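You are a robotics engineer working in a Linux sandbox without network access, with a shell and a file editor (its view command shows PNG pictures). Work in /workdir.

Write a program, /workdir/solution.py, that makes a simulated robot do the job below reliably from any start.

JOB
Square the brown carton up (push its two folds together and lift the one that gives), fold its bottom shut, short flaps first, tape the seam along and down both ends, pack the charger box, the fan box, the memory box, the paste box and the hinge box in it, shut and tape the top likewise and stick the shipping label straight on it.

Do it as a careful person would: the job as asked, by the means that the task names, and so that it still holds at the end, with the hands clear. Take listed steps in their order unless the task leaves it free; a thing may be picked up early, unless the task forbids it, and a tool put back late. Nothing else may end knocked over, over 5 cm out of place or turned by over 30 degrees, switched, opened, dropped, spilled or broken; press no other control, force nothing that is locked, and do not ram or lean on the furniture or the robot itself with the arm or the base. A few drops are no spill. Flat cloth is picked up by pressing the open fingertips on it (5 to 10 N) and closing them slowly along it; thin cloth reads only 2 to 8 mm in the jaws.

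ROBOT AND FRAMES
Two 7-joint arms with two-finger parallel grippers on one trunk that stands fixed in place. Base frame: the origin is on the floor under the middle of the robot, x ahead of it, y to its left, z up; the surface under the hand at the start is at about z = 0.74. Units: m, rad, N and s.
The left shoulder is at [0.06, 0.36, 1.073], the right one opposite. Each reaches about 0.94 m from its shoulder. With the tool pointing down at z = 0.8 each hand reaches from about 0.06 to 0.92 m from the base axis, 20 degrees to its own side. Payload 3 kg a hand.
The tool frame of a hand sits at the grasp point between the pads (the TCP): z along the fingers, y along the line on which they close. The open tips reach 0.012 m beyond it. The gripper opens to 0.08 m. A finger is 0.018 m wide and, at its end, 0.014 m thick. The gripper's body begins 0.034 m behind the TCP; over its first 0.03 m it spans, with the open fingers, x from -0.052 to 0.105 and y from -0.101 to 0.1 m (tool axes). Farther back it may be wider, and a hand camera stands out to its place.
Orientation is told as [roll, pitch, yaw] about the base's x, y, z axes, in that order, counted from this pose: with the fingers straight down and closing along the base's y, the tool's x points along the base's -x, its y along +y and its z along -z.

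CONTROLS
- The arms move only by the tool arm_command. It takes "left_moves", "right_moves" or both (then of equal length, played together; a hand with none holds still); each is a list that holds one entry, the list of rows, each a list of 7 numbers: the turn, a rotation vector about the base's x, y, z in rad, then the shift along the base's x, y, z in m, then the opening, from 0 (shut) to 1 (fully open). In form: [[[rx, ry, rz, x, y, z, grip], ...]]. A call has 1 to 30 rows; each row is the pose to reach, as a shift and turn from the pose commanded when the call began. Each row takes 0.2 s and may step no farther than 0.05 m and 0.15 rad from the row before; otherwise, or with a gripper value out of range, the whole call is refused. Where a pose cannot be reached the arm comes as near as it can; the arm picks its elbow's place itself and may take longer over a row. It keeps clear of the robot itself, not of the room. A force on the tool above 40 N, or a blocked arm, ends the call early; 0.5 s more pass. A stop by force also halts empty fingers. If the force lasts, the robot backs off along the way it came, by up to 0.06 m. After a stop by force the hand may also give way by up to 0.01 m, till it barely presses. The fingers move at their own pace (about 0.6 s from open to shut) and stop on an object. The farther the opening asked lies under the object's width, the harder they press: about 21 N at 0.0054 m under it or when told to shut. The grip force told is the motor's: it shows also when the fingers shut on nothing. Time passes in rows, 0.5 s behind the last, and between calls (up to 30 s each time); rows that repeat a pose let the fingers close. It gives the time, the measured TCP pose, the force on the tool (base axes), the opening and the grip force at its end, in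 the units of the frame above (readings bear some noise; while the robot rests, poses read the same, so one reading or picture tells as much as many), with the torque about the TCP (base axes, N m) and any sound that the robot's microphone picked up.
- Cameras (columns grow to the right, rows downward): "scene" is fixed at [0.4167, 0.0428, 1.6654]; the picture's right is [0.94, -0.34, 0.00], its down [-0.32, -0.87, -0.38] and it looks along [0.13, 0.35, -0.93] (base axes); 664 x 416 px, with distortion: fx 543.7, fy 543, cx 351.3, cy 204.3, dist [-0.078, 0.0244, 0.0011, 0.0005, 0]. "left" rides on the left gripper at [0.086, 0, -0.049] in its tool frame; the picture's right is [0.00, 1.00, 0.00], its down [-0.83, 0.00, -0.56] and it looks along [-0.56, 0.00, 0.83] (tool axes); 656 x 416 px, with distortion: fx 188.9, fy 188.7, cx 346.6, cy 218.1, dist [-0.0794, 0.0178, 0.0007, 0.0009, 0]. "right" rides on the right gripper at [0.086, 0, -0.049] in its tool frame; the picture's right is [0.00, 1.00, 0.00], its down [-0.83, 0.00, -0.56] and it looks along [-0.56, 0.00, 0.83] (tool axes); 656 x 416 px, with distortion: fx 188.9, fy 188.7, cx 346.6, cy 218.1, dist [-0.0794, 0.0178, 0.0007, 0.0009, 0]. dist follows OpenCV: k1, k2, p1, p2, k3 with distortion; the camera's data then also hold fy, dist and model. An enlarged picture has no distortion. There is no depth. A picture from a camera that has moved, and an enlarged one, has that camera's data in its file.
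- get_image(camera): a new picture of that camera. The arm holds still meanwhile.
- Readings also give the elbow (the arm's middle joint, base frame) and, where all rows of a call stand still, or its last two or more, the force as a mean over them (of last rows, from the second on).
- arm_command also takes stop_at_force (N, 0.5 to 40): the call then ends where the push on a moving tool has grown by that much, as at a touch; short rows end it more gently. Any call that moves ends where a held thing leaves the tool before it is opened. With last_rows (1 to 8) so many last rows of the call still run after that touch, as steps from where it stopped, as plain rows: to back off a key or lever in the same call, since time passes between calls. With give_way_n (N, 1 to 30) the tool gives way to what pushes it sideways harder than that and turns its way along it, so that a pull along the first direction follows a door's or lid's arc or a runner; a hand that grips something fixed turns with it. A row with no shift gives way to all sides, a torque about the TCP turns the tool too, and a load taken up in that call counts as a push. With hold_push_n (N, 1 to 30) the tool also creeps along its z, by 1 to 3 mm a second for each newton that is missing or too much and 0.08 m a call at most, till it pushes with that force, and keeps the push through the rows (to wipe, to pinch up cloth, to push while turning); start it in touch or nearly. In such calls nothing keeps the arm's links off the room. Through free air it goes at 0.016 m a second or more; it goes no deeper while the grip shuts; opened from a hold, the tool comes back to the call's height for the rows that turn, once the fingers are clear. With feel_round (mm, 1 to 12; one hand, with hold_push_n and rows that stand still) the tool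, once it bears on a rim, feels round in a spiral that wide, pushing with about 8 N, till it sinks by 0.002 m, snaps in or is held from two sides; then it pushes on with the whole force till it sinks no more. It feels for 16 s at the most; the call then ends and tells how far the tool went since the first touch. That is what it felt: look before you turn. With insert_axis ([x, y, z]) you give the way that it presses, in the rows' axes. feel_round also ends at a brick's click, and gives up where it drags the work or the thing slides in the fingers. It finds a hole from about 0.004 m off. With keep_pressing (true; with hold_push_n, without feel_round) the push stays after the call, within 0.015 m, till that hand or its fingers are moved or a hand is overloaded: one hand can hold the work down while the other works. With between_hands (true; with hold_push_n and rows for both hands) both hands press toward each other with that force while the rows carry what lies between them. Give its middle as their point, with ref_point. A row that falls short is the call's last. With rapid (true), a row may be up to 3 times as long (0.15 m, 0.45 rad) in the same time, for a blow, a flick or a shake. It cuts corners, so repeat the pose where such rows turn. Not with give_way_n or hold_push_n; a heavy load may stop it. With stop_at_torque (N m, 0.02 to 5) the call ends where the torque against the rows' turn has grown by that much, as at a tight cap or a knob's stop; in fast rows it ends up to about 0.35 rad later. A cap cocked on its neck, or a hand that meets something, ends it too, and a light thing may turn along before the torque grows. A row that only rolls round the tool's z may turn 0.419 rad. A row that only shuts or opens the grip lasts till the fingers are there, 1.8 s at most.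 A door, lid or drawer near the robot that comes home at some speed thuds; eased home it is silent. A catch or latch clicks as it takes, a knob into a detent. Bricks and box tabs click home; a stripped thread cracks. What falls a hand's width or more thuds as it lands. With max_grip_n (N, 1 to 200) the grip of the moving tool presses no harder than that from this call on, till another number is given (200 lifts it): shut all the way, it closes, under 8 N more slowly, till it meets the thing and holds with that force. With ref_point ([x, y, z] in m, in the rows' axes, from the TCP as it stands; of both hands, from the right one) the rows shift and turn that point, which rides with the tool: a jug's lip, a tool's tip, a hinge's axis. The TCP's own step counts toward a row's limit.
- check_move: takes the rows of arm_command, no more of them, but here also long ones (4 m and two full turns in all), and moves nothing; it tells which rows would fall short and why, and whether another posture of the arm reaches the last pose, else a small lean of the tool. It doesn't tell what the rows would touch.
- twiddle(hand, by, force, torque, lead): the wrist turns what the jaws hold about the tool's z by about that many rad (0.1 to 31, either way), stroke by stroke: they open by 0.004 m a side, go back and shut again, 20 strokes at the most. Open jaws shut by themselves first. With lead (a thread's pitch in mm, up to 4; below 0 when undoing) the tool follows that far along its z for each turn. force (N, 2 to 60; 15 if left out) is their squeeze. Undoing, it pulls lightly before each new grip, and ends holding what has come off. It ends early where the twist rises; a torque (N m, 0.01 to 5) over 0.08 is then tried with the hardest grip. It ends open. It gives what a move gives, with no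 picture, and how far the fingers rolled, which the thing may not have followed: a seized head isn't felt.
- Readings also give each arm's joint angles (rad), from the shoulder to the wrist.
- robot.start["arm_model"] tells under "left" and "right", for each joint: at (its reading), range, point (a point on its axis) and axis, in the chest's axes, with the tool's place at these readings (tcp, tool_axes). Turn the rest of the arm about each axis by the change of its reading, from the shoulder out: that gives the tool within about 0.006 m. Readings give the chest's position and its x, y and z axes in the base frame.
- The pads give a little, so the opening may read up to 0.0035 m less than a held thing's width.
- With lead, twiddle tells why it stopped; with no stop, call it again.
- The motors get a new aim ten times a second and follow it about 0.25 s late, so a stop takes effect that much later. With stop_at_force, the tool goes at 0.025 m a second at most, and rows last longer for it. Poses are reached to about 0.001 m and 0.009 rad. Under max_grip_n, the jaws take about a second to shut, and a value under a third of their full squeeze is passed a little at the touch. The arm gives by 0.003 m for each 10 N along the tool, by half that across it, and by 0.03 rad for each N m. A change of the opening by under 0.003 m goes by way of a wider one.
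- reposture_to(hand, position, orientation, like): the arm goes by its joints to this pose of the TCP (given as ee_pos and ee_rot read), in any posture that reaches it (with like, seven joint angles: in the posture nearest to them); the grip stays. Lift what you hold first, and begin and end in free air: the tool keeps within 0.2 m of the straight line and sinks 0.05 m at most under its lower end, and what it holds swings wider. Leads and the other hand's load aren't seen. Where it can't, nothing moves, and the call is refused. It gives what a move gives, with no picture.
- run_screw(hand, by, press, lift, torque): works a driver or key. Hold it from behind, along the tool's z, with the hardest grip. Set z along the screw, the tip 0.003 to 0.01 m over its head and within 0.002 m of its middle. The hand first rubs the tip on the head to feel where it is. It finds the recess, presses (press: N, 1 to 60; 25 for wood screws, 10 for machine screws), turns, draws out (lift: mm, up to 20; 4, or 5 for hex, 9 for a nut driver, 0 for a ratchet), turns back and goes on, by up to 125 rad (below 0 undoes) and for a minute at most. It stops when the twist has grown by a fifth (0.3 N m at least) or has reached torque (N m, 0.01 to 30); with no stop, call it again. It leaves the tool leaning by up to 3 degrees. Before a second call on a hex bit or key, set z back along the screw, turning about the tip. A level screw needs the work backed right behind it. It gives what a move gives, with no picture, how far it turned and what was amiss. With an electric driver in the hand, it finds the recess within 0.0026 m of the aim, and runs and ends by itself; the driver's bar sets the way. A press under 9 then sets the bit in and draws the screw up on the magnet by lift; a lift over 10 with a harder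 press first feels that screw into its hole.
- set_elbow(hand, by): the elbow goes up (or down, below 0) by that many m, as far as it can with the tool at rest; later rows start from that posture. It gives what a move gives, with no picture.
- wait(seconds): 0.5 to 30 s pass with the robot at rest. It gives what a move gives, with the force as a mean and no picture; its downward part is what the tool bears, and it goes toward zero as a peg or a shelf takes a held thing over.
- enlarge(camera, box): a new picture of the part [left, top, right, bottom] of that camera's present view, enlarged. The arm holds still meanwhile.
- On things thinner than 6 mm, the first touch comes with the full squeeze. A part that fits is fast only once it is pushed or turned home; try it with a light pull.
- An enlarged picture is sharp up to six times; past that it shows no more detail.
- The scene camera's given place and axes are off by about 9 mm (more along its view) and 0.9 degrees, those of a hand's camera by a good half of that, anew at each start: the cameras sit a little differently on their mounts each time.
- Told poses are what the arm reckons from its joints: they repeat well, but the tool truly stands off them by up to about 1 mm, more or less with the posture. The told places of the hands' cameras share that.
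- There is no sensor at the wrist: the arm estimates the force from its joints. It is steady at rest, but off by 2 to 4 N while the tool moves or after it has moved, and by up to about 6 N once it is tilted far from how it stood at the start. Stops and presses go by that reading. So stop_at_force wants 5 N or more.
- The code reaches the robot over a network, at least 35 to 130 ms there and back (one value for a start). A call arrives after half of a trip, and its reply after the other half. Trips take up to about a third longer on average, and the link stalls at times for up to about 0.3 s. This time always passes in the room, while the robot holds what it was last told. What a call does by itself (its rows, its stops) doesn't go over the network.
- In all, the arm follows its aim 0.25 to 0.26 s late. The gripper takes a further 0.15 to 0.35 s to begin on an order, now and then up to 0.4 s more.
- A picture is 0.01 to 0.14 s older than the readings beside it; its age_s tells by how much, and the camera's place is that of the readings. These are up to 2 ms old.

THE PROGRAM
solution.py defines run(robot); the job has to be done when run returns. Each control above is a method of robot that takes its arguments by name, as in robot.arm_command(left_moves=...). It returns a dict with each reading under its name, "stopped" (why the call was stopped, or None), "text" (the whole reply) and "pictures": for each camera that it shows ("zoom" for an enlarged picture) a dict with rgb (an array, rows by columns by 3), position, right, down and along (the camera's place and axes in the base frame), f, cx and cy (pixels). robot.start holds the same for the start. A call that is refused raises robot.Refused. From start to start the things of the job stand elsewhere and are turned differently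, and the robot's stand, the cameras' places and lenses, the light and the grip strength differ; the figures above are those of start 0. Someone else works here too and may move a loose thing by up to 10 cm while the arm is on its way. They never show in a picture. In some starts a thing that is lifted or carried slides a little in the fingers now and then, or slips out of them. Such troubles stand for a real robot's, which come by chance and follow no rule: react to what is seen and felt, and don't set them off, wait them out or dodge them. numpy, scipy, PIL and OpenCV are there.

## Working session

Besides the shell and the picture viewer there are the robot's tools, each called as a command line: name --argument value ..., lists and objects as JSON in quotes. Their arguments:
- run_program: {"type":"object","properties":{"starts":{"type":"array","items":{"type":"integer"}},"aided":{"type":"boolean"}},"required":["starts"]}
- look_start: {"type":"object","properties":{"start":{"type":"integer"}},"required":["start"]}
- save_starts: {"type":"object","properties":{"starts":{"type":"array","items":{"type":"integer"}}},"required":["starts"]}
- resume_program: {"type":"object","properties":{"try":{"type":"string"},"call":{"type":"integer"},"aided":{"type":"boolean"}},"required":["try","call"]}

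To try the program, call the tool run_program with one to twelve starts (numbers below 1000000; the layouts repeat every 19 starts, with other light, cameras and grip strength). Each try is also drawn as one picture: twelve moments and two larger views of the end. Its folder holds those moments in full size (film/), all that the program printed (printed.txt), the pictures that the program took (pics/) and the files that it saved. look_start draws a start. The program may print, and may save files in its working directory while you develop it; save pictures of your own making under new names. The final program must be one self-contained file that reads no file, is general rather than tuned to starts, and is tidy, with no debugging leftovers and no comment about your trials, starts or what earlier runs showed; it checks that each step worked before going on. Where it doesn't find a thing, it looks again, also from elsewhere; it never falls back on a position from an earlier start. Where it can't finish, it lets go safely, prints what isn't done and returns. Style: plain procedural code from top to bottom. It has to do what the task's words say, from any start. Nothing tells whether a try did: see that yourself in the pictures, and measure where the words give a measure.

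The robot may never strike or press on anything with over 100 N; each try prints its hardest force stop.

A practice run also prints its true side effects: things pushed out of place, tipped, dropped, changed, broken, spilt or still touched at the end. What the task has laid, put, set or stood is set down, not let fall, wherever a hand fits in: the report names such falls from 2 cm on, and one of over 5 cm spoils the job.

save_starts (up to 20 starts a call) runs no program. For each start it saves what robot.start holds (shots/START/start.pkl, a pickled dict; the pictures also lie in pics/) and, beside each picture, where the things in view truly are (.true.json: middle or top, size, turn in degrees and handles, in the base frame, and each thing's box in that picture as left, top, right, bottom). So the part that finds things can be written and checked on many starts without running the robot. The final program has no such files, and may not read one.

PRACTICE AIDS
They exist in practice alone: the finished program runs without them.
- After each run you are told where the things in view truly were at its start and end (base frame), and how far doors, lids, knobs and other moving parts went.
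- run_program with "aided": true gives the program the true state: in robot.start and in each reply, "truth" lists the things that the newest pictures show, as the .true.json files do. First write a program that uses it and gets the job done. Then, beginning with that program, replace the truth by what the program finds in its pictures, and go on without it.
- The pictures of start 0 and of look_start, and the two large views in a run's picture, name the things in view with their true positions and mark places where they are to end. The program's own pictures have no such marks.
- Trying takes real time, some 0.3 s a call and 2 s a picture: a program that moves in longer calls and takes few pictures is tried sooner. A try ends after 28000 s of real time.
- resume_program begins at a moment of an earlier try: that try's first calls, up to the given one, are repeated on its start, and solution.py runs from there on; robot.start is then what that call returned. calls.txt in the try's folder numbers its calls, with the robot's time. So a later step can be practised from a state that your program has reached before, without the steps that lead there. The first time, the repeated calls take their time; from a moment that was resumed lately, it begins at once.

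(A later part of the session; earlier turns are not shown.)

run_program --starts '[126,121,132,133,134,135,136,137,138,139,140,141]' --aided true

```text
start 126: the program ran to its end; ended at 955 s after 421 calls; force stops 0; side effects: none; picture: runs/075_start126/film.png
truly, at the start (base frame, m): brown carton middle [0.43, 0.241, 0.742], turned -92.0 degrees; charger box middle [0.645, 0.482, 0.755], turned -15.0 degrees; brown carton inside top [0.39, 0.243, 0.818], turned -92.0 degrees; fan box middle [0.632, 0.368, 0.751], turned -165.0 degrees; memory box middle [0.61, 0.126, 0.749], turned 101.0 degrees; paste box middle [0.637, 0.253, 0.752], turned 35.0 degrees; hinge box middle [0.709, 0.04, 0.752], turned 34.0 degrees; shipping label middle [0.426, 0.458, 0.815], turned -84.0 degrees; label feeder middle [0.452, 0.461, 0.777], turned -84.0 degrees; red tape gun middle [0.502, -0.111, 0.769], turned 10.0 degrees; brown carton back top flap middle [0.508, 0.088, 0.751], turned to 0.0 degrees (shut 90.0, open 0.0); carton leaflet middle [0.866, 0.232, 0.873], turned -90.0 degrees; brown carton left bottom flap middle [0.351, 0.279, 0.748], turned to 0.0 degrees (shut 90.0, open 0.0); brown carton back wall middle [0.424, 0.091, 0.751], turned to 178.0 degrees (shut 90.0, open 0.0); brown carton left wall middle [0.431, 0.276, 0.748], turned to 2.0 degrees (shut 90.0, open 0.0); brown carton front top flap middle [0.513, 0.238, 0.742], turned to 0.0 degrees (shut 90.0, open 0.0)
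truly, at the end (base frame, m): brown carton middle [0.459, 0.207, 0.787], turned 13.0 degrees; shipping label middle [0.469, 0.17, 0.835], turned -77.0 degrees; brown carton back top flap middle [0.485, 0.095, 0.833], turned to 90.3 degrees (shut 90.0, open 0.0); brown carton left top flap middle [0.404, 0.116, 0.829], turned to 90.0 degrees (shut 90.0, open 0.0); brown carton front top flap middle [0.467, 0.17, 0.833], turned to 90.3 degrees (shut 90.0, open 0.0); brown carton back wall middle [0.494, 0.058, 0.787], turned to 90.6 degrees (shut 90.0, open 0.0); label feeder middle [0.452, 0.461, 0.777], turned -84.0 degrees; brown carton right top flap middle [0.548, 0.149, 0.829], turned to 90.0 degrees (shut 90.0, open 0.0); red tape gun middle [0.504, -0.107, 0.769], turned 9.0 degrees; brown carton left wall middle [0.367, 0.108, 0.787], turned to 89.4 degrees (shut 90.0, open 0.0); brown carton right wall middle [0.585, 0.157, 0.787], turned to 89.4 degrees (shut 90.0, open 0.0)
truly, parts that move: brown carton back top flap turns from 90 (shut) to 0 (open) degrees: 0 at the start, -80 to 90.3 on the way, 90.3 at the end; brown carton left bottom flap turns from 90 (shut) to 0 (open) degrees: 0 at the start, 0 to 155.4 on the way, 89.7 at the end; brown carton back wall turns from 90 (shut) to 0 (open) degrees: 178 at the start, 45 to 178 on the way, 90.6 at the end; brown carton left wall turns from 90 (shut) to 0 (open) degrees: 2 at the start, 2 to 135 on the way, 89.4 at the end; brown carton front top flap turns from 90 (shut) to 0 (open) degrees: 0 at the start, -81.8 to 90.3 on the way, 90.3 at the end; brown carton front bottom flap turns from 90 (shut) to 0 (open) degrees: 0 at the start, -0.9 to 90.3 on the way, 90 at the end; brown carton left top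 flap turns from 90 (shut) to 0 (open) degrees: 0 at the start, -90.2 to 139 on the way, 90 at the end; brown carton back bottom flap turns from 90 (shut) to 0 (open) degrees: 0 at the start, -0.5 to 90.3 on the way, 90 at the end
The carton is packed, taped and labelled.

start 121: the program ran to its end; ended at 1228 s after 574 calls; force stops 0; side effects: none; picture: runs/075_start121/film.png
truly, at the start (base frame, m): brown carton middle [0.536, 0.172, 0.742], turned -77.0 degrees; charger box middle [0.628, 0.445, 0.755], turned -50.0 degrees; brown carton inside top [0.497, 0.164, 0.818], turned -77.0 degrees; fan box middle [0.752, 0.233, 0.751], turned -162.0 degrees; memory box middle [0.698, 0.135, 0.749], turned -89.0 degrees; paste box middle [0.765, 0.103, 0.752], turned 90.0 degrees; hinge box middle [0.766, 0.0, 0.752], turned 84.0 degrees; shipping label middle [0.416, 0.42, 0.815], turned -100.0 degrees; label feeder middle [0.442, 0.415, 0.777], turned -100.0 degrees; brown carton back top flap middle [0.65, 0.044, 0.751], turned to 0.0 degrees (shut 90.0, open 0.0); brown carton back wall middle [0.569, 0.026, 0.751], turned to 178.0 degrees (shut 90.0, open 0.0); red tape gun middle [0.552, -0.161, 0.769], turned 10.0 degrees; brown carton back bottom flap middle [0.487, 0.008, 0.751], turned to 0.0 degrees (shut 90.0, open 0.0); brown carton left bottom flap middle [0.45, 0.189, 0.748], turned to 0.0 degrees (shut 90.0, open 0.0); brown carton left wall middle [0.528, 0.207, 0.748], turned to 2.0 degrees (shut 90.0, open 0.0); brown carton front top flap middle [0.618, 0.19, 0.742], turned to 0.0 degrees (shut 90.0, open 0.0)
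truly, at the end (base frame, m): brown carton middle [0.475, 0.191, 0.787], turned 11.0 degrees; shipping label middle [0.483, 0.152, 0.835], turned -79.0 degrees; brown carton front top flap middle [0.483, 0.154, 0.833], turned to 90.3 degrees (shut 90.0, open 0.0); brown carton back top flap middle [0.5, 0.078, 0.833], turned to 90.3 degrees (shut 90.0, open 0.0); brown carton right top flap middle [0.564, 0.13, 0.829], turned to 90.0 degrees (shut 90.0, open 0.0); brown carton left top flap middle [0.419, 0.102, 0.829], turned to 90.0 degrees (shut 90.0, open 0.0); brown carton back wall middle [0.507, 0.041, 0.787], turned to 90.7 degrees (shut 90.0, open 0.0); label feeder middle [0.442, 0.415, 0.777], turned -100.0 degrees; red tape gun middle [0.567, -0.154, 0.769], turned 9.0 degrees; brown carton right wall middle [0.601, 0.138, 0.787], turned to 89.3 degrees (shut 90.0, open 0.0); brown carton left wall middle [0.382, 0.094, 0.787], turned to 89.3 degrees (shut 90.0, open 0.0)
truly, parts that move: brown carton back top flap turns from 90 (shut) to 0 (open) degrees: 0 at the start, -80.9 to 90.3 on the way, 90.3 at the end; brown carton back wall turns from 90 (shut) to 0 (open) degrees: 178 at the start, 45 to 178 on the way, 90.7 at the end; brown carton back bottom flap turns from 90 (shut) to 0 (open) degrees: 0 at the start, -0.4 to 90.4 on the way, 90 at the end; brown carton left bottom flap turns from 90 (shut) to 0 (open) degrees: 0 at the start, 0 to 148.5 on the way, 89.7 at the end; brown carton left wall turns from 90 (shut) to 0 (open) degrees: 2 at the start, 2 to 135 on the way, 89.3 at the end; brown carton front top flap turns from 90 (shut) to 0 (open) degrees: 0 at the start, -81.2 to 90.3 on the way, 90.3 at the end; brown carton left top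 flap turns from 90 (shut) to 0 (open) degrees: 0 at the start, -90.3 to 138.9 on the way, 90 at the end; brown carton front bottom flap turns from 90 (shut) to 0 (open) degrees: 0 at the start, -0.5 to 90.5 on the way, 90 at the end
Trouble in packing the charger box: the jaws do not close on the charger box.
Trouble in taping the top: stopped in row 9 (right hand): the held thing left the tool; the commanded pose is now the measured one.
Trouble in taping the top: stopped in row 9 (right hand): the held thing left the tool; the commanded pose is now the measured one.
The carton is packed, taped and labelled.

start 132: the program ran to its end; ended at 905 s after 404 calls; force stops 0; side effects: none; picture: runs/075_start132/film.png
truly, at the start (base frame, m): brown carton middle [0.476, 0.174, 0.742], turned -90.0 degrees; charger box middle [0.766, 0.393, 0.755], turned -170.0 degrees; brown carton inside top [0.437, 0.174, 0.818], turned -90.0 degrees; fan box middle [0.645, 0.364, 0.751], turned -16.0 degrees; memory box middle [0.758, 0.194, 0.749], turned -109.0 degrees; paste box middle [0.666, 0.109, 0.752], turned 22.0 degrees; hinge box middle [0.751, -0.029, 0.752], turned 10.0 degrees; shipping label middle [0.508, 0.45, 0.815], turned -88.0 degrees; label feeder middle [0.534, 0.451, 0.777], turned -88.0 degrees; brown carton back top flap middle [0.56, 0.023, 0.751], turned to 0.0 degrees (shut 90.0, open 0.0); brown carton left bottom flap middle [0.397, 0.209, 0.748], turned to 0.0 degrees (shut 90.0, open 0.0); brown carton right top flap middle [0.556, -0.012, 0.744], turned to -0.0 degrees (shut 90.0, open 0.0); brown carton left wall middle [0.476, 0.209, 0.748], turned to 2.0 degrees (shut 90.0, open 0.0); red tape gun middle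 [0.552, -0.161, 0.769], turned 10.0 degrees; brown carton back wall middle [0.476, 0.024, 0.751], turned to 178.0 degrees (shut 90.0, open 0.0); brown carton right wall middle [0.476, -0.012, 0.744], turned to 2.0 degrees (shut 90.0, open 0.0)
truly, at the end (base frame, m): brown carton middle [0.482, 0.161, 0.787], turned 12.0 degrees; shipping label middle [0.491, 0.123, 0.835], turned -79.0 degrees; brown carton back top flap middle [0.507, 0.049, 0.833], turned to 90.3 degrees (shut 90.0, open 0.0); brown carton left top flap middle [0.426, 0.072, 0.829], turned to 90.0 degrees (shut 90.0, open 0.0); brown carton front top flap middle [0.489, 0.124, 0.833], turned to 90.3 degrees (shut 90.0, open 0.0); brown carton back wall middle [0.515, 0.011, 0.787], turned to 90.8 degrees (shut 90.0, open 0.0); brown carton right top flap middle [0.57, 0.101, 0.829], turned to 90.0 degrees (shut 90.0, open 0.0); red tape gun middle [0.553, -0.157, 0.769], turned 10.0 degrees; label feeder middle [0.534, 0.451, 0.777], turned -88.0 degrees; brown carton left wall middle [0.389, 0.064, 0.787], turned to 89.2 degrees (shut 90.0, open 0.0); brown carton right wall middle [0.608, 0.109, 0.787], turned to 89.2 degrees (shut 90.0, open 0.0)
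truly, parts that move: brown carton back top flap turns from 90 (shut) to 0 (open) degrees: 0 at the start, -81.3 to 90.3 on the way, 90.3 at the end; brown carton left bottom flap turns from 90 (shut) to 0 (open) degrees: 0 at the start, 0 to 150.1 on the way, 89.7 at the end; brown carton right top flap turns from 90 (shut) to 0 (open) degrees: -0 at the start, -90.3 to 146.4 on the way, 90 at the end; brown carton left wall turns from 90 (shut) to 0 (open) degrees: 2 at the start, 2 to 135 on the way, 89.2 at the end; brown carton back wall turns from 90 (shut) to 0 (open) degrees: 178 at the start, 45 to 178 on the way, 90.8 at the end; brown carton right wall turns from 90 (shut) to 0 (open) degrees: 2 at the start, 2 to 135 on the way, 89.2 at the end; brown carton front bottom flap turns from 90 (shut) to 0 (open) degrees: 0 at the start, -0.2 to 90.3 on the way, 90 at the end; brown carton left top flap turns from 90 (shut) to 0 (open) degrees: 0 at the start, -90.4 to 139 on the way, 90 at the end
The carton is packed, taped and labelled.

start 133: the program ran to its end; ended at 999 s after 443 calls; force stops 0; side effects: none; picture: runs/075_start133/film.png
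truly, at the start (base frame, m): brown carton middle [0.5, 0.331, 0.742], turned -86.0 degrees; charger box middle [0.693, 0.482, 0.755], turned -118.0 degrees; brown carton inside top [0.461, 0.328, 0.818], turned -86.0 degrees; fan box middle [0.666, 0.35, 0.751], turned -119.0 degrees; memory box middle [0.695, 0.254, 0.749], turned -87.0 degrees; paste box middle [0.771, 0.342, 0.752], turned 101.0 degrees; hinge box middle [0.692, 0.128, 0.752], turned -57.0 degrees; shipping label middle [0.421, 0.53, 0.815], turned -75.0 degrees; label feeder middle [0.446, 0.537, 0.777], turned -75.0 degrees; brown carton back wall middle [0.51, 0.181, 0.751], turned to 178.0 degrees (shut 90.0, open 0.0); brown carton back bottom flap middle [0.426, 0.176, 0.751], turned to 0.0 degrees (shut 90.0, open 0.0); brown carton left bottom flap middle [0.418, 0.361, 0.748], turned to 0.0 degrees (shut 90.0, open 0.0); red tape gun middle [0.552, -0.061, 0.769], turned 10.0 degrees; brown carton back top flap middle [0.594, 0.187, 0.751], turned to 0.0 degrees (shut 90.0, open 0.0); brown carton left wall middle [0.498, 0.366, 0.748], turned to 2.0 degrees (shut 90.0, open 0.0); brown carton front bottom flap middle [0.417, 0.325, 0.742], turned to 0.0 degrees (shut 90.0, open 0.0)
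truly, at the end (base frame, m): brown carton middle [0.477, 0.247, 0.787], turned 13.0 degrees; shipping label middle [0.485, 0.209, 0.835], turned -78.0 degrees; brown carton back top flap middle [0.502, 0.134, 0.833], turned to 90.3 degrees (shut 90.0, open 0.0); brown carton left top flap middle [0.422, 0.156, 0.828], turned to 91.5 degrees (shut 90.0, open 0.0); brown carton front top flap middle [0.485, 0.21, 0.833], turned to 90.4 degrees (shut 90.0, open 0.0); brown carton back wall middle [0.51, 0.097, 0.787], turned to 90.1 degrees (shut 90.0, open 0.0); brown carton right top flap middle [0.565, 0.188, 0.828], turned to 91.0 degrees (shut 90.0, open 0.0); red tape gun middle [0.552, -0.059, 0.769], turned 9.0 degrees; label feeder middle [0.446, 0.537, 0.777], turned -75.0 degrees; brown carton left wall middle [0.384, 0.147, 0.787], turned to 89.9 degrees (shut 90.0, open 0.0); brown carton right wall middle [0.603, 0.196, 0.787], turned to 89.9 degrees (shut 90.0, open 0.0)
truly, parts that move: brown carton back wall turns from 90 (shut) to 0 (open) degrees: 178 at the start, 45 to 178 on the way, 90.1 at the end; brown carton back bottom flap turns from 90 (shut) to 0 (open) degrees: 0 at the start, -0.4 to 90.3 on the way, 90 at the end; brown carton left bottom flap turns from 90 (shut) to 0 (open) degrees: 0 at the start, 0 to 148.3 on the way, 89.7 at the end; brown carton back top flap turns from 90 (shut) to 0 (open) degrees: 0 at the start, -80.2 to 90.4 on the way, 90.3 at the end; brown carton left wall turns from 90 (shut) to 0 (open) degrees: 2 at the start, 2 to 135 on the way, 89.9 at the end; brown carton front bottom flap turns from 90 (shut) to 0 (open) degrees: 0 at the start, -0.6 to 90.3 on the way, 90 at the end; brown carton left top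 flap turns from 90 (shut) to 0 (open) degrees: 0 at the start, -89.2 to 150.8 on the way, 91.5 at the end; brown carton front top flap turns from 90 (shut) to 0 (open) degrees: 0 at the start, -80.7 to 90.4 on the way, 90.4 at the end
Trouble in packing the memory box: the memory has moved.
The carton is packed, taped and labelled.

start 134: the program ran to its end; ended at 938 s after 402 calls; force stops 0; side effects: none; picture: runs/075_start134/film.png
truly, at the start (base frame, m): charger box middle [0.722, 0.395, 0.755], turned 28.0 degrees; brown carton inside top [0.473, 0.215, 0.818], turned -90.0 degrees; fan box middle [0.698, 0.235, 0.751], turned -88.0 degrees; memory box middle [0.698, 0.135, 0.749], turned -89.0 degrees; paste box middle [0.659, 0.029, 0.752], turned -92.0 degrees; hinge box middle [0.731, -0.008, 0.752], turned -15.0 degrees; shipping label middle [0.523, 0.44, 0.815], turned -90.0 degrees; brown carton back wall middle [0.513, 0.065, 0.751], turned to 178.0 degrees (shut 90.0, open 0.0); brown carton right wall middle [0.513, 0.03, 0.744], turned to 2.0 degrees (shut 90.0, open 0.0); brown carton back top flap middle [0.597, 0.065, 0.751], turned to 0.0 degrees (shut 90.0, open 0.0); brown carton right top flap middle [0.593, 0.03, 0.744], turned to -0.0 degrees (shut 90.0, open 0.0); brown carton right bottom flap middle [0.433, 0.03, 0.744], turned to -0.0 degrees (shut 90.0, open 0.0); brown carton back bottom flap middle [0.429, 0.065, 0.751], turned to 0.0 degrees (shut 90.0, open 0.0); red tape gun middle [0.552, -0.161, 0.769], turned 10.0 degrees; brown carton front top flap middle [0.597, 0.215, 0.742], turned to 0.0 degrees (shut 90.0, open 0.0); label feeder middle [0.549, 0.44, 0.777], turned -90.0 degrees
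truly, at the end (base frame, m): brown carton middle [0.479, 0.195, 0.787], turned 12.0 degrees; shipping label middle [0.49, 0.157, 0.835], turned -79.0 degrees; brown carton front top flap middle [0.486, 0.158, 0.833], turned to 90.3 degrees (shut 90.0, open 0.0); brown carton back top flap middle [0.506, 0.083, 0.833], turned to 90.3 degrees (shut 90.0, open 0.0); brown carton right top flap middle [0.568, 0.134, 0.829], turned to 90.1 degrees (shut 90.0, open 0.0); brown carton left top flap middle [0.424, 0.106, 0.829], turned to 90.6 degrees (shut 90.0, open 0.0); brown carton back wall middle [0.513, 0.045, 0.787], turned to 91.4 degrees (shut 90.0, open 0.0); red tape gun middle [0.551, -0.161, 0.769], turned 9.0 degrees; label feeder middle [0.549, 0.44, 0.777], turned -90.0 degrees; brown carton right wall middle [0.606, 0.143, 0.787], turned to 88.6 degrees (shut 90.0, open 0.0); brown carton left wall middle [0.387, 0.097, 0.787], turned to 88.6 degrees (shut 90.0, open 0.0)
truly, parts that move: brown carton back wall turns from 90 (shut) to 0 (open) degrees: 178 at the start, 45 to 178 on the way, 91.4 at the end; brown carton right wall turns from 90 (shut) to 0 (open) degrees: 2 at the start, 2 to 135 on the way, 88.6 at the end; brown carton back top flap turns from 90 (shut) to 0 (open) degrees: 0 at the start, -80.6 to 90.3 on the way, 90.3 at the end; brown carton right top flap turns from 90 (shut) to 0 (open) degrees: -0 at the start, -90 to 146.5 on the way, 90.1 at the end; brown carton right bottom flap turns from 90 (shut) to 0 (open) degrees: -0 at the start, -0 to 146.9 on the way, 89.7 at the end; brown carton back bottom flap turns from 90 (shut) to 0 (open) degrees: 0 at the start, -0.4 to 90.3 on the way, 90 at the end; brown carton front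 top flap turns from 90 (shut) to 0 (open) degrees: 0 at the start, -81.2 to 90.3 on the way, 90.3 at the end; brown carton left bottom flap turns from 90 (shut) to 0 (open) degrees: 0 at the start, 0 to 149.1 on the way, 89.7 at the end
The carton is packed, taped and labelled.

start 135: the program ran to its end; ended at 1033 s after 445 calls; force stops 0; side effects: none; picture: runs/075_start135/film.png
truly, at the start (base frame, m): charger box middle [0.722, 0.459, 0.755], turned 0.0 degrees; brown carton inside top [0.498, 0.205, 0.818], turned -106.0 degrees; fan box middle [0.756, 0.161, 0.751], turned -39.0 degrees; memory box middle [0.677, 0.375, 0.749], turned 98.0 degrees; paste box middle [0.766, 0.035, 0.752], turned -91.0 degrees; hinge box middle [0.678, -0.002, 0.752], turned -13.0 degrees; shipping label middle [0.487, 0.436, 0.815], turned -115.0 degrees; label feeder middle [0.51, 0.424, 0.777], turned -115.0 degrees; brown carton left bottom flap middle [0.47, 0.25, 0.748], turned to 0.0 degrees (shut 90.0, open 0.0); brown carton front bottom flap middle [0.456, 0.217, 0.742], turned to 0.0 degrees (shut 90.0, open 0.0); brown carton left wall middle [0.546, 0.227, 0.748], turned to 2.0 degrees (shut 90.0, open 0.0); red tape gun middle [0.552, -0.161, 0.769], turned 10.0 degrees; brown carton back top flap middle [0.574, 0.026, 0.751], turned to 0.0 degrees (shut 90.0, open 0.0); brown carton back bottom flap middle [0.413, 0.074, 0.751], turned to 0.0 degrees (shut 90.0, open 0.0); brown carton left top flap middle [0.623, 0.205, 0.748], turned to 0.0 degrees (shut 90.0, open 0.0); brown carton back wall middle [0.494, 0.05, 0.751], turned to 178.0 degrees (shut 90.0, open 0.0)
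truly, at the end (base frame, m): brown carton middle [0.5, 0.161, 0.787], turned 11.0 degrees; shipping label middle [0.507, 0.122, 0.835], turned -79.0 degrees; brown carton back top flap middle [0.524, 0.048, 0.833], turned to 90.3 degrees (shut 90.0, open 0.0); brown carton left top flap middle [0.443, 0.072, 0.829], turned to 90.0 degrees (shut 90.0, open 0.0); brown carton front top flap middle [0.507, 0.124, 0.833], turned to 90.3 degrees (shut 90.0, open 0.0); brown carton back wall middle [0.531, 0.011, 0.787], turned to 90.5 degrees (shut 90.0, open 0.0); brown carton right top flap middle [0.588, 0.101, 0.829], turned to 90.0 degrees (shut 90.0, open 0.0); label feeder middle [0.51, 0.424, 0.777], turned -115.0 degrees; red tape gun middle [0.552, -0.16, 0.769], turned 10.0 degrees; brown carton left wall middle [0.406, 0.064, 0.787], turned to 89.5 degrees (shut 90.0, open 0.0); brown carton right wall middle [0.625, 0.108, 0.787], turned to 89.5 degrees (shut 90.0, open 0.0)
truly, parts that move: brown carton left bottom flap turns from 90 (shut) to 0 (open) degrees: 0 at the start, 0 to 148 on the way, 89.7 at the end; brown carton front bottom flap turns from 90 (shut) to 0 (open) degrees: 0 at the start, 0 to 90.3 on the way, 90 at the end; brown carton left wall turns from 90 (shut) to 0 (open) degrees: 2 at the start, 2 to 135 on the way, 89.5 at the end; brown carton back top flap turns from 90 (shut) to 0 (open) degrees: 0 at the start, -80.3 to 90.3 on the way, 90.3 at the end; brown carton back bottom flap turns from 90 (shut) to 0 (open) degrees: 0 at the start, -0.1 to 90.3 on the way, 90 at the end; brown carton left top flap turns from 90 (shut) to 0 (open) degrees: 0 at the start, -89.6 to 139 on the way, 90 at the end; brown carton back wall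 turns from 90 (shut) to 0 (open) degrees: 178 at the start, 45 to 178 on the way, 90.5 at the end; brown carton front top flap turns from 90 (shut) to 0 (open) degrees: 0 at the start, -81 to 90.3 on the way, 90.3 at the end
Trouble in packing the paste box: stopped in row 1 (left hand): the held thing left the tool; the commanded pose is now the measured one.
The carton is packed, taped and labelled.

start 136: the program ran to its end; ended at 967 s after 416 calls; force stops 0; side effects: none; picture: runs/075_start136/film.png
truly, at the start (base frame, m): charger box middle [0.721, 0.431, 0.755], turned 147.0 degrees; brown carton inside top [0.519, 0.195, 0.818], turned -99.0 degrees; fan box middle [0.741, 0.263, 0.751], turned -81.0 degrees; memory box middle [0.741, 0.159, 0.749], turned 110.0 degrees; paste box middle [0.749, 0.045, 0.752], turned 50.0 degrees; hinge box middle [0.87, -0.048, 0.752], turned -116.0 degrees; shipping label middle [0.527, 0.425, 0.815], turned -103.0 degrees; label feeder middle [0.552, 0.419, 0.777], turned -103.0 degrees; yellow lead middle [0.519, -0.466, 0.743]; brown carton left bottom flap middle [0.485, 0.237, 0.748], turned to 0.0 degrees (shut 90.0, open 0.0); brown carton left wall middle [0.564, 0.224, 0.748], turned to 2.0 degrees (shut 90.0, open 0.0); brown carton front bottom flap middle [0.476, 0.203, 0.742], turned to 0.0 degrees (shut 90.0, open 0.0); blue plug middle [0.628, -0.559, 0.744], turned -90.0 degrees; yellow plug middle [0.629, -0.497, 0.746], turned -90.0 degrees; red lead middle [0.519, -0.343, 0.743]; brown carton left top flap middle [0.643, 0.211, 0.748], turned to 0.0 degrees (shut 90.0, open 0.0)
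truly, at the end (base frame, m): brown carton middle [0.524, 0.137, 0.787], turned 11.0 degrees; shipping label middle [0.533, 0.098, 0.835], turned -79.0 degrees; brown carton back top flap middle [0.548, 0.025, 0.833], turned to 90.2 degrees (shut 90.0, open 0.0); brown carton left top flap middle [0.467, 0.048, 0.829], turned to 90.0 degrees (shut 90.0, open 0.0); brown carton front top flap middle [0.531, 0.1, 0.833], turned to 90.3 degrees (shut 90.0, open 0.0); brown carton back wall middle [0.556, -0.013, 0.787], turned to 90.8 degrees (shut 90.0, open 0.0); brown carton right top flap middle [0.612, 0.076, 0.829], turned to 90.0 degrees (shut 90.0, open 0.0); label feeder middle [0.552, 0.419, 0.777], turned -103.0 degrees; red tape gun middle [0.604, -0.159, 0.769], turned 10.0 degrees; brown carton left wall middle [0.43, 0.04, 0.787], turned to 89.2 degrees (shut 90.0, open 0.0); brown carton right wall middle [0.649, 0.084, 0.787], turned to 89.2 degrees (shut 90.0, open 0.0)
truly, parts that move: brown carton left bottom flap turns from 90 (shut) to 0 (open) degrees: 0 at the start, 0 to 149.3 on the way, 89.7 at the end; brown carton left wall turns from 90 (shut) to 0 (open) degrees: 2 at the start, 2 to 135 on the way, 89.2 at the end; brown carton front bottom flap turns from 90 (shut) to 0 (open) degrees: 0 at the start, -0.2 to 90.3 on the way, 90 at the end; brown carton left top flap turns from 90 (shut) to 0 (open) degrees: 0 at the start, -90.3 to 139.1 on the way, 90 at the end; brown carton back bottom flap turns from 90 (shut) to 0 (open) degrees: 0 at the start, -0.4 to 90.3 on the way, 90 at the end; brown carton right bottom flap turns from 90 (shut) to 0 (open) degrees: -0 at the start, -0 to 147.5 on the way, 89.7 at the end; brown carton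 back wall turns from 90 (shut) to 0 (open) degrees: 178 at the start, 45 to 178 on the way, 90.8 at the end; brown carton right wall turns from 90 (shut) to 0 (open) degrees: 2 at the start, 2 to 100.6 on the way, 89.2 at the end
The carton is packed, taped and labelled.

start 137: the program ran to its end; ended at 1059 s after 494 calls; force stops 0; side effects: none; picture: runs/075_start137/film.png
truly, at the start (base frame, m): brown carton middle [0.563, 0.215, 0.742], turned -90.0 degrees; charger box middle [0.719, 0.427, 0.755], turned -117.0 degrees; brown carton inside top [0.523, 0.215, 0.818], turned -90.0 degrees; fan box middle [0.748, 0.235, 0.751], turned -88.0 degrees; memory box middle [0.798, 0.144, 0.749], turned 82.0 degrees; paste box middle [0.777, 0.043, 0.752], turned -27.0 degrees; hinge box middle [0.733, 0.304, 0.752], turned 160.0 degrees; shipping label middle [0.573, 0.44, 0.815], turned -90.0 degrees; red tape gun middle [0.602, -0.161, 0.769], turned 10.0 degrees; brown carton right wall middle [0.563, 0.03, 0.744], turned to 2.0 degrees (shut 90.0, open 0.0); brown carton right top flap middle [0.643, 0.03, 0.744], turned to -0.0 degrees (shut 90.0, open 0.0); brown carton back wall middle [0.563, 0.065, 0.751], turned to 178.0 degrees (shut 90.0, open 0.0); brown carton back top flap middle [0.647, 0.065, 0.751], turned to 0.0 degrees (shut 90.0, open 0.0); brown carton right bottom flap middle [0.483, 0.03, 0.744], turned to -0.0 degrees (shut 90.0, open 0.0); label feeder middle [0.599, 0.44, 0.777], turned -90.0 degrees; brown carton back bottom flap middle [0.479, 0.065, 0.751], turned to 0.0 degrees (shut 90.0, open 0.0)
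truly, at the end (base frame, m): brown carton middle [0.529, 0.152, 0.787], turned 12.0 degrees; shipping label middle [0.539, 0.113, 0.835], turned -78.0 degrees; brown carton back top flap middle [0.555, 0.039, 0.833], turned to 90.2 degrees (shut 90.0, open 0.0); brown carton left top flap middle [0.474, 0.062, 0.829], turned to 90.0 degrees (shut 90.0, open 0.0); brown carton front top flap middle [0.537, 0.114, 0.833], turned to 90.3 degrees (shut 90.0, open 0.0); brown carton back wall middle [0.563, 0.002, 0.787], turned to 90.8 degrees (shut 90.0, open 0.0); brown carton right top flap middle [0.618, 0.091, 0.829], turned to 90.0 degrees (shut 90.0, open 0.0); red tape gun middle [0.602, -0.156, 0.769], turned 10.0 degrees; label feeder middle [0.599, 0.44, 0.777], turned -90.0 degrees; brown carton left wall middle [0.437, 0.053, 0.787], turned to 89.2 degrees (shut 90.0, open 0.0); brown carton right wall middle [0.656, 0.099, 0.787], turned to 89.2 degrees (shut 90.0, open 0.0)
truly, parts that move: brown carton right wall turns from 90 (shut) to 0 (open) degrees: 2 at the start, 2 to 135 on the way, 89.2 at the end; brown carton right top flap turns from 90 (shut) to 0 (open) degrees: -0 at the start, -90.1 to 146.5 on the way, 90 at the end; brown carton back wall turns from 90 (shut) to 0 (open) degrees: 178 at the start, 45 to 178 on the way, 90.8 at the end; brown carton back top flap turns from 90 (shut) to 0 (open) degrees: 0 at the start, -80.6 to 90.3 on the way, 90.2 at the end; brown carton right bottom flap turns from 90 (shut) to 0 (open) degrees: -0 at the start, -0 to 146.6 on the way, 89.7 at the end; brown carton back bottom flap turns from 90 (shut) to 0 (open) degrees: 0 at the start, -0.4 to 90.4 on the way, 90 at the end; brown carton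 left bottom flap turns from 90 (shut) to 0 (open) degrees: 0 at the start, 0 to 149.7 on the way, 89.7 at the end; brown carton left wall turns from 90 (shut) to 0 (open) degrees: 2 at the start, 2 to 135 on the way, 89.2 at the end
Trouble in taping the bottom: the tape does not take on an end wall.
Trouble in packing the fan box: stopped (left hand): the held thing left the tool; the commanded pose is now the measured one.
The carton is packed, taped and labelled.

start 138: the program ran to its end; ended at 1040 s after 455 calls; force stops 1, the hardest at 40 N; side effects: none; picture: runs/075_start138/film.png
truly, at the start (base frame, m): brown carton middle [0.364, 0.233, 0.742], turned -77.0 degrees; charger box middle [0.582, 0.419, 0.755], turned 109.0 degrees; brown carton inside top [0.326, 0.224, 0.818], turned -77.0 degrees; fan box middle [0.623, 0.301, 0.751], turned 170.0 degrees; memory box middle [0.551, 0.234, 0.749], turned -85.0 degrees; paste box middle [0.651, 0.159, 0.752], turned 90.0 degrees; hinge box middle [0.64, 0.059, 0.752], turned 50.0 degrees; shipping label middle [0.411, 0.455, 0.815], turned -92.0 degrees; brown carton back top flap middle [0.479, 0.105, 0.751], turned to 0.0 degrees (shut 90.0, open 0.0); brown carton back wall middle [0.398, 0.087, 0.751], turned to 178.0 degrees (shut 90.0, open 0.0); label feeder middle [0.437, 0.454, 0.777], turned -92.0 degrees; brown carton back bottom flap middle [0.316, 0.068, 0.751], turned to 0.0 degrees (shut 90.0, open 0.0); red tape gun middle [0.452, -0.111, 0.769], turned 10.0 degrees; brown carton front top flap middle [0.446, 0.251, 0.742], turned to 0.0 degrees (shut 90.0, open 0.0); brown carton left top flap middle [0.435, 0.285, 0.748], turned to 0.0 degrees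 (shut 90.0, open 0.0); brown carton left wall middle [0.357, 0.267, 0.748], turned to 2.0 degrees (shut 90.0, open 0.0)
truly, at the end (base frame, m): brown carton middle [0.432, 0.209, 0.787], turned 17.0 degrees; shipping label middle [0.445, 0.173, 0.835], turned -73.0 degrees; brown carton back top flap middle [0.468, 0.099, 0.833], turned to 90.3 degrees (shut 90.0, open 0.0); brown carton left top flap middle [0.385, 0.114, 0.829], turned to 90.0 degrees (shut 90.0, open 0.0); brown carton front top flap middle [0.443, 0.172, 0.833], turned to 90.3 degrees (shut 90.0, open 0.0); brown carton back wall middle [0.479, 0.062, 0.787], turned to 90.6 degrees (shut 90.0, open 0.0); label feeder middle [0.437, 0.454, 0.777], turned -92.0 degrees; brown carton left wall middle [0.349, 0.102, 0.787], turned to 89.4 degrees (shut 90.0, open 0.0); red tape gun middle [0.453, -0.107, 0.769], turned 10.0 degrees; brown carton right top flap middle [0.526, 0.157, 0.829], turned to 90.0 degrees (shut 90.0, open 0.0)
truly, parts that move: brown carton back top flap turns from 90 (shut) to 0 (open) degrees: 0 at the start, -80.1 to 90.3 on the way, 90.3 at the end; brown carton back wall turns from 90 (shut) to 0 (open) degrees: 178 at the start, 45 to 178 on the way, 90.6 at the end; brown carton back bottom flap turns from 90 (shut) to 0 (open) degrees: 0 at the start, -0.1 to 90.3 on the way, 90 at the end; brown carton front top flap turns from 90 (shut) to 0 (open) degrees: 0 at the start, -81.6 to 90.3 on the way, 90.3 at the end; brown carton left top flap turns from 90 (shut) to 0 (open) degrees: 0 at the start, -90.1 to 139 on the way, 90 at the end; brown carton left wall turns from 90 (shut) to 0 (open) degrees: 2 at the start, 2 to 135 on the way, 89.4 at the end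; brown carton left bottom flap turns from 90 (shut) to 0 (open) degrees: 0 at the start, 0 to 148.1 on the way, 89.7 at the end; brown carton front bottom flap turns from 90 (shut) to 0 (open) degrees: 0 at the start, -0.5 to 90.3 on the way, 90.1 at the end
Trouble in packing the memory box: stopped in row 19 (left hand): the force on the tool passed its limit at 40 N (the readings are from after the stop); the commanded pose is now the measured one.
The carton is packed, taped and labelled.

start 139: the program ran to its end; ended at 951 s after 419 calls; force stops 0; side effects: none; picture: runs/075_start139/film.png
truly, at the start (base frame, m): brown carton middle [0.513, 0.162, 0.742], turned -111.0 degrees; charger box middle [0.682, 0.391, 0.755], turned 0.0 degrees; brown carton inside top [0.476, 0.176, 0.818], turned -111.0 degrees; fan box middle [0.726, 0.243, 0.751], turned -53.0 degrees; memory box middle [0.694, 0.128, 0.749], turned -86.0 degrees; paste box middle [0.756, 0.124, 0.752], turned -90.0 degrees; hinge box middle [0.661, 0.012, 0.752], turned -23.0 degrees; shipping label middle [0.45, 0.432, 0.815], turned -99.0 degrees; label feeder middle [0.475, 0.428, 0.777], turned -99.0 degrees; brown carton left bottom flap middle [0.451, 0.223, 0.748], turned to 0.0 degrees (shut 90.0, open 0.0); brown carton right wall middle [0.446, -0.011, 0.744], turned to 2.0 degrees (shut 90.0, open 0.0); brown carton back wall middle [0.459, 0.022, 0.751], turned to 178.0 degrees (shut 90.0, open 0.0); brown carton right bottom flap middle [0.372, 0.018, 0.744], turned to -0.0 degrees (shut 90.0, open 0.0); brown carton back bottom flap middle [0.381, 0.052, 0.751], turned to 0.0 degrees (shut 90.0, open 0.0); brown carton right top flap middle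 [0.521, -0.04, 0.744], turned to -0.0 degrees (shut 90.0, open 0.0); brown carton back top flap middle [0.537, -0.008, 0.751], turned to 0.0 degrees (shut 90.0, open 0.0)
truly, at the end (base frame, m): brown carton middle [0.48, 0.189, 0.787], turned 11.0 degrees; shipping label middle [0.49, 0.15, 0.835], turned -79.0 degrees; brown carton front top flap middle [0.487, 0.151, 0.833], turned to 90.3 degrees (shut 90.0, open 0.0); brown carton back top flap middle [0.505, 0.076, 0.833], turned to 90.3 degrees (shut 90.0, open 0.0); brown carton right top flap middle [0.568, 0.128, 0.829], turned to 90.3 degrees (shut 90.0, open 0.0); brown carton left top flap middle [0.424, 0.1, 0.829], turned to 90.9 degrees (shut 90.0, open 0.0); brown carton back wall middle [0.512, 0.039, 0.787], turned to 90.9 degrees (shut 90.0, open 0.0); label feeder middle [0.475, 0.428, 0.777], turned -99.0 degrees; red tape gun middle [0.555, -0.159, 0.769], turned 10.0 degrees; brown carton right wall middle [0.606, 0.136, 0.787], turned to 89.1 degrees (shut 90.0, open 0.0); brown carton left wall middle [0.386, 0.091, 0.787], turned to 89.1 degrees (shut 90.0, open 0.0)
truly, parts that move: brown carton left bottom flap turns from 90 (shut) to 0 (open) degrees: 0 at the start, 0 to 148.3 on the way, 89.7 at the end; brown carton right wall turns from 90 (shut) to 0 (open) degrees: 2 at the start, 2 to 135 on the way, 89.1 at the end; brown carton back wall turns from 90 (shut) to 0 (open) degrees: 178 at the start, 45 to 178 on the way, 90.9 at the end; brown carton right bottom flap turns from 90 (shut) to 0 (open) degrees: -0 at the start, -0 to 149.4 on the way, 89.7 at the end; brown carton back bottom flap turns from 90 (shut) to 0 (open) degrees: 0 at the start, -0.1 to 90.3 on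 the way, 90 at the end; brown carton right top flap turns from 90 (shut) to 0 (open) degrees: -0 at the start, -90 to 146.4 on the way, 90.3 at the end; brown carton back top flap turns from 90 (shut) to 0 (open) degrees: 0 at the start, -80.8 to 90.4 on the way, 90.3 at the end; brown carton front bottom flap turns from 90 (shut) to 0 (open) degrees: 0 at the start, -0.5 to 90.3 on the way, 90 at the end
The carton is packed, taped and labelled.

start 140: the program ran to its end; ended at 992 s after 587 calls; force stops 0; side effects: none; picture: runs/075_start140/film.png
truly, at the start (base frame, m): brown carton middle [0.536, 0.172, 0.742], turned -77.0 degrees; charger box middle [0.628, 0.445, 0.755], turned -50.0 degrees; brown carton inside top [0.497, 0.164, 0.818], turned -77.0 degrees; fan box middle [0.752, 0.233, 0.751], turned -162.0 degrees; memory box middle [0.698, 0.135, 0.749], turned -89.0 degrees; paste box middle [0.765, 0.103, 0.752], turned 90.0 degrees; hinge box middle [0.766, 0.0, 0.752], turned 84.0 degrees; shipping label middle [0.416, 0.42, 0.815], turned -100.0 degrees; label feeder middle [0.442, 0.415, 0.777], turned -100.0 degrees; brown carton back bottom flap middle [0.487, 0.008, 0.751], turned to 0.0 degrees (shut 90.0, open 0.0); brown carton right bottom flap middle [0.498, -0.026, 0.744], turned to -0.0 degrees (shut 90.0, open 0.0); brown carton back wall middle [0.569, 0.026, 0.751], turned to 178.0 degrees (shut 90.0, open 0.0); red tape gun middle [0.552, -0.161, 0.769], turned 10.0 degrees; brown carton left wall middle [0.528, 0.207, 0.748], turned to 2.0 degrees (shut 90.0, open 0.0); brown carton left bottom flap middle [0.45, 0.189, 0.748], turned to 0.0 degrees (shut 90.0, open 0.0); brown carton left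 top flap middle [0.606, 0.224, 0.748], turned to 0.0 degrees (shut 90.0, open 0.0)
truly, at the end (base frame, m): brown carton middle [0.452, 0.175, 0.861], turned -166.0 degrees; charger box middle [0.628, 0.445, 0.755], turned -50.0 degrees; brown carton inside top [0.471, 0.1, 0.901], turned -166.0 degrees; fan box middle [0.752, 0.233, 0.751], turned -162.0 degrees; memory box middle [0.698, 0.135, 0.749], turned -89.0 degrees; paste box middle [0.765, 0.103, 0.752], turned 90.0 degrees; hinge box middle [0.766, 0.0, 0.752], turned 84.0 degrees; shipping label middle [0.416, 0.42, 0.815], turned -100.0 degrees; red tape gun middle [0.456, -0.212, 0.767], turned 41.0 degrees; brown carton back bottom flap middle [0.479, 0.055, 0.93], turned to 53.1 degrees (shut 90.0, open 0.0); brown carton back wall middle [0.486, 0.025, 0.861], turned to 91.2 degrees (shut 90.0, open 0.0); brown carton right bottom flap middle [0.398, 0.081, 0.903], turned to 89.6 degrees (shut 90.0, open 0.0); red lead middle [0.469, -0.343, 0.743]; brown carton right wall middle [0.361, 0.073, 0.861], turned to 88.8 degrees (shut 90.0, open 0.0); red plug middle [0.578, -0.311, 0.745], turned -90.0 degrees; brown carton back top flap middle [0.486, 0.026, 0.778], turned to 1.4 degrees (shut 90.0, open 0.0)
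truly, parts that move: brown carton back bottom flap turns from 90 (shut) to 0 (open) degrees: 0 at the start, -0.3 to 90.3 on the way, 53.1 at the end; brown carton right bottom flap turns from 90 (shut) to 0 (open) degrees: -0 at the start, -0 to 147.7 on the way, 89.6 at the end; brown carton back wall turns from 90 (shut) to 0 (open) degrees: 178 at the start, 45 to 178 on the way, 91.2 at the end; brown carton left wall turns from 90 (shut) to 0 (open) degrees: 2 at the start, 2 to 135 on the way, 88.8 at the end; brown carton left bottom flap turns from 90 (shut) to 0 (open) degrees: 0 at the start, 0 to 149.1 on the way, 90.4 at the end; brown carton left top flap turns from 90 (shut) to 0 (open) degrees: 0 at the start, 0 to 0.3 on the way, 0.3 at the end; brown carton front bottom flap turns from 90 (shut) to 0 (open) degrees: 0 at the start, -0.5 to 90.3 on the way, 53.1 at the end; brown carton front top flap turns from 90 (shut) to 0 (open) degrees: 0 at the start, 0 to 1.4 on the way, 0.5 at the end
Trouble in taping the bottom: stopped in row 22 (right hand): the held thing left the tool; the commanded pose is now the measured one.
Trouble in taping the bottom: an arm finds no way to its next pose.
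The left hand could not get clear: left hand out of reach, approached as far as the arm can row 2 (row 2: the arm would meet the other arm; short by 0.012 m and 0.0 rad)
Trouble in taping the bottom: an arm finds no way to its next pose.
The left hand could not get clear: left hand out of reach, approached as far as the arm can row 3 (row 3: the arm would meet the other arm; short by 0.012 m and 0.0 rad)
Trouble in taping the bottom: an arm finds no way to its next pose.
The left hand could not get clear: left hand out of reach, approached as far as the arm can row 2 (row 2: the arm would meet the other arm; short by 0.014 m and 0.0 rad)
Trouble in taping the bottom: an arm finds no way to its next pose.
The left hand could not get clear: left hand out of reach, approached as far as the arm can row 2 (row 2: the arm would meet the other arm; short by 0.014 m and 0.0 rad)
Trouble in taping the bottom: an arm finds no way to its next pose.
The left hand could not get clear: left hand out of reach, approached as far as the arm can row 2 (row 2: the arm would meet the other arm; short by 0.01 m and 0.0 rad)
Trouble in taping the bottom: an arm finds no way to its next pose.
The left hand could not get clear: left hand out of reach, approached as far as the arm can row 2 (row 2: the arm would meet the other arm; short by 0.012 m and 0.0 rad)
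Trouble in taping the bottom: an arm finds no way to its next pose.
The left hand could not get clear: left hand out of reach, approached as far as the arm can row 5 (row 5: the arm would meet the other arm; short by 0.018 m and 0.0 rad)
Trouble in taping the bottom: an arm finds no way to its next pose.
The left hand could not get clear: left hand out of reach, approached as far as the arm can row 2 (row 2: the arm would meet the other arm; short by 0.013 m and 0.0 rad)
Not done: taping the bottom, turning the carton over, packing the memory box, packing the paste box, packing the charger box, packing the fan box, packing the hinge box, folding the top, taping the top, sticking the label on, pressing the label down.

start 141: the program ran to its end; ended at 1157 s after 516 calls; force stops 0; side effects: none; picture: runs/075_start141/film.png
truly, at the start (base frame, m): charger box middle [0.661, 0.237, 0.755], turned 88.0 degrees; brown carton inside top [0.448, 0.208, 0.818], turned -96.0 degrees; fan box middle [0.733, 0.195, 0.751], turned -175.0 degrees; memory box middle [0.712, 0.111, 0.749], turned -15.0 degrees; paste box middle [0.711, 0.033, 0.752], turned 3.0 degrees; hinge box middle [0.71, -0.022, 0.752], turned -13.0 degrees; shipping label middle [0.551, 0.442, 0.815], turned -103.0 degrees; red tape gun middle [0.552, -0.161, 0.769], turned 10.0 degrees; brown carton right top flap middle [0.547, 0.011, 0.744], turned to -0.0 degrees (shut 90.0, open 0.0); brown carton back top flap middle [0.555, 0.046, 0.751], turned to 0.0 degrees (shut 90.0, open 0.0); brown carton right wall middle [0.468, 0.02, 0.744], turned to 2.0 degrees (shut 90.0, open 0.0); brown carton back wall middle [0.472, 0.055, 0.751], turned to 178.0 degrees (shut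 90.0, open 0.0); brown carton right bottom flap middle [0.388, 0.028, 0.744], turned to -0.0 degrees (shut 90.0, open 0.0); brown carton back bottom flap middle [0.388, 0.064, 0.751], turned to 0.0 degrees (shut 90.0, open 0.0); brown carton left bottom flap middle [0.412, 0.247, 0.748], turned to 0.0 degrees (shut 90.0, open 0.0); label feeder middle [0.576, 0.437, 0.777], turned -103.0 degrees
truly, at the end (base frame, m): brown carton middle [0.478, 0.179, 0.787], turned 12.0 degrees; shipping label middle [0.489, 0.14, 0.835], turned -78.0 degrees; brown carton front top flap middle [0.486, 0.141, 0.833], turned to 90.3 degrees (shut 90.0, open 0.0); brown carton back top flap middle [0.503, 0.066, 0.833], turned to 90.3 degrees (shut 90.0, open 0.0); brown carton right top flap middle [0.567, 0.119, 0.829], turned to 90.0 degrees (shut 90.0, open 0.0); brown carton left top flap middle [0.423, 0.088, 0.829], turned to 90.0 degrees (shut 90.0, open 0.0); brown carton back wall middle [0.511, 0.029, 0.787], turned to 90.3 degrees (shut 90.0, open 0.0); red tape gun middle [0.552, -0.159, 0.769], turned 10.0 degrees; label feeder middle [0.576, 0.437, 0.777], turned -103.0 degrees; brown carton right wall middle [0.604, 0.127, 0.787], turned to 89.7 degrees (shut 90.0, open 0.0); brown carton left wall middle [0.385, 0.08, 0.787], turned to 89.7 degrees (shut 90.0, open 0.0)
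truly, parts that move: brown carton right top flap turns from 90 (shut) to 0 (open) degrees: -0 at the start, -90 to 146.5 on the way, 90 at the end; brown carton back top flap turns from 90 (shut) to 0 (open) degrees: 0 at the start, -80.6 to 90.3 on the way, 90.3 at the end; brown carton right wall turns from 90 (shut) to 0 (open) degrees: 2 at the start, 2 to 135 on the way, 89.7 at the end; brown carton back wall turns from 90 (shut) to 0 (open) degrees: 178 at the start, 45 to 178 on the way, 90.3 at the end; brown carton right bottom flap turns from 90 (shut) to 0 (open) degrees: -0 at the start, -0 to 155 on the way, 89.7 at the end; brown carton back bottom flap turns from 90 (shut) to 0 (open) degrees: 0 at the start, -0.1 to 90.3 on the way, 90 at the end; brown carton left bottom flap turns from 90 (shut) to 0 (open) degrees: 0 at the start, 0 to 149.2 on the way, 89.7 at the end; brown carton left wall turns from 90 (shut) to 0 (open) degrees: 2 at the start, 2 to 135 on the way, 89.7 at the end
Trouble in packing the memory box: the memory has moved.
Trouble in taping the top: stopped in row 9 (right hand): the held thing left the tool; the commanded pose is now the measured one.
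The carton is packed, taped and labelled.
```

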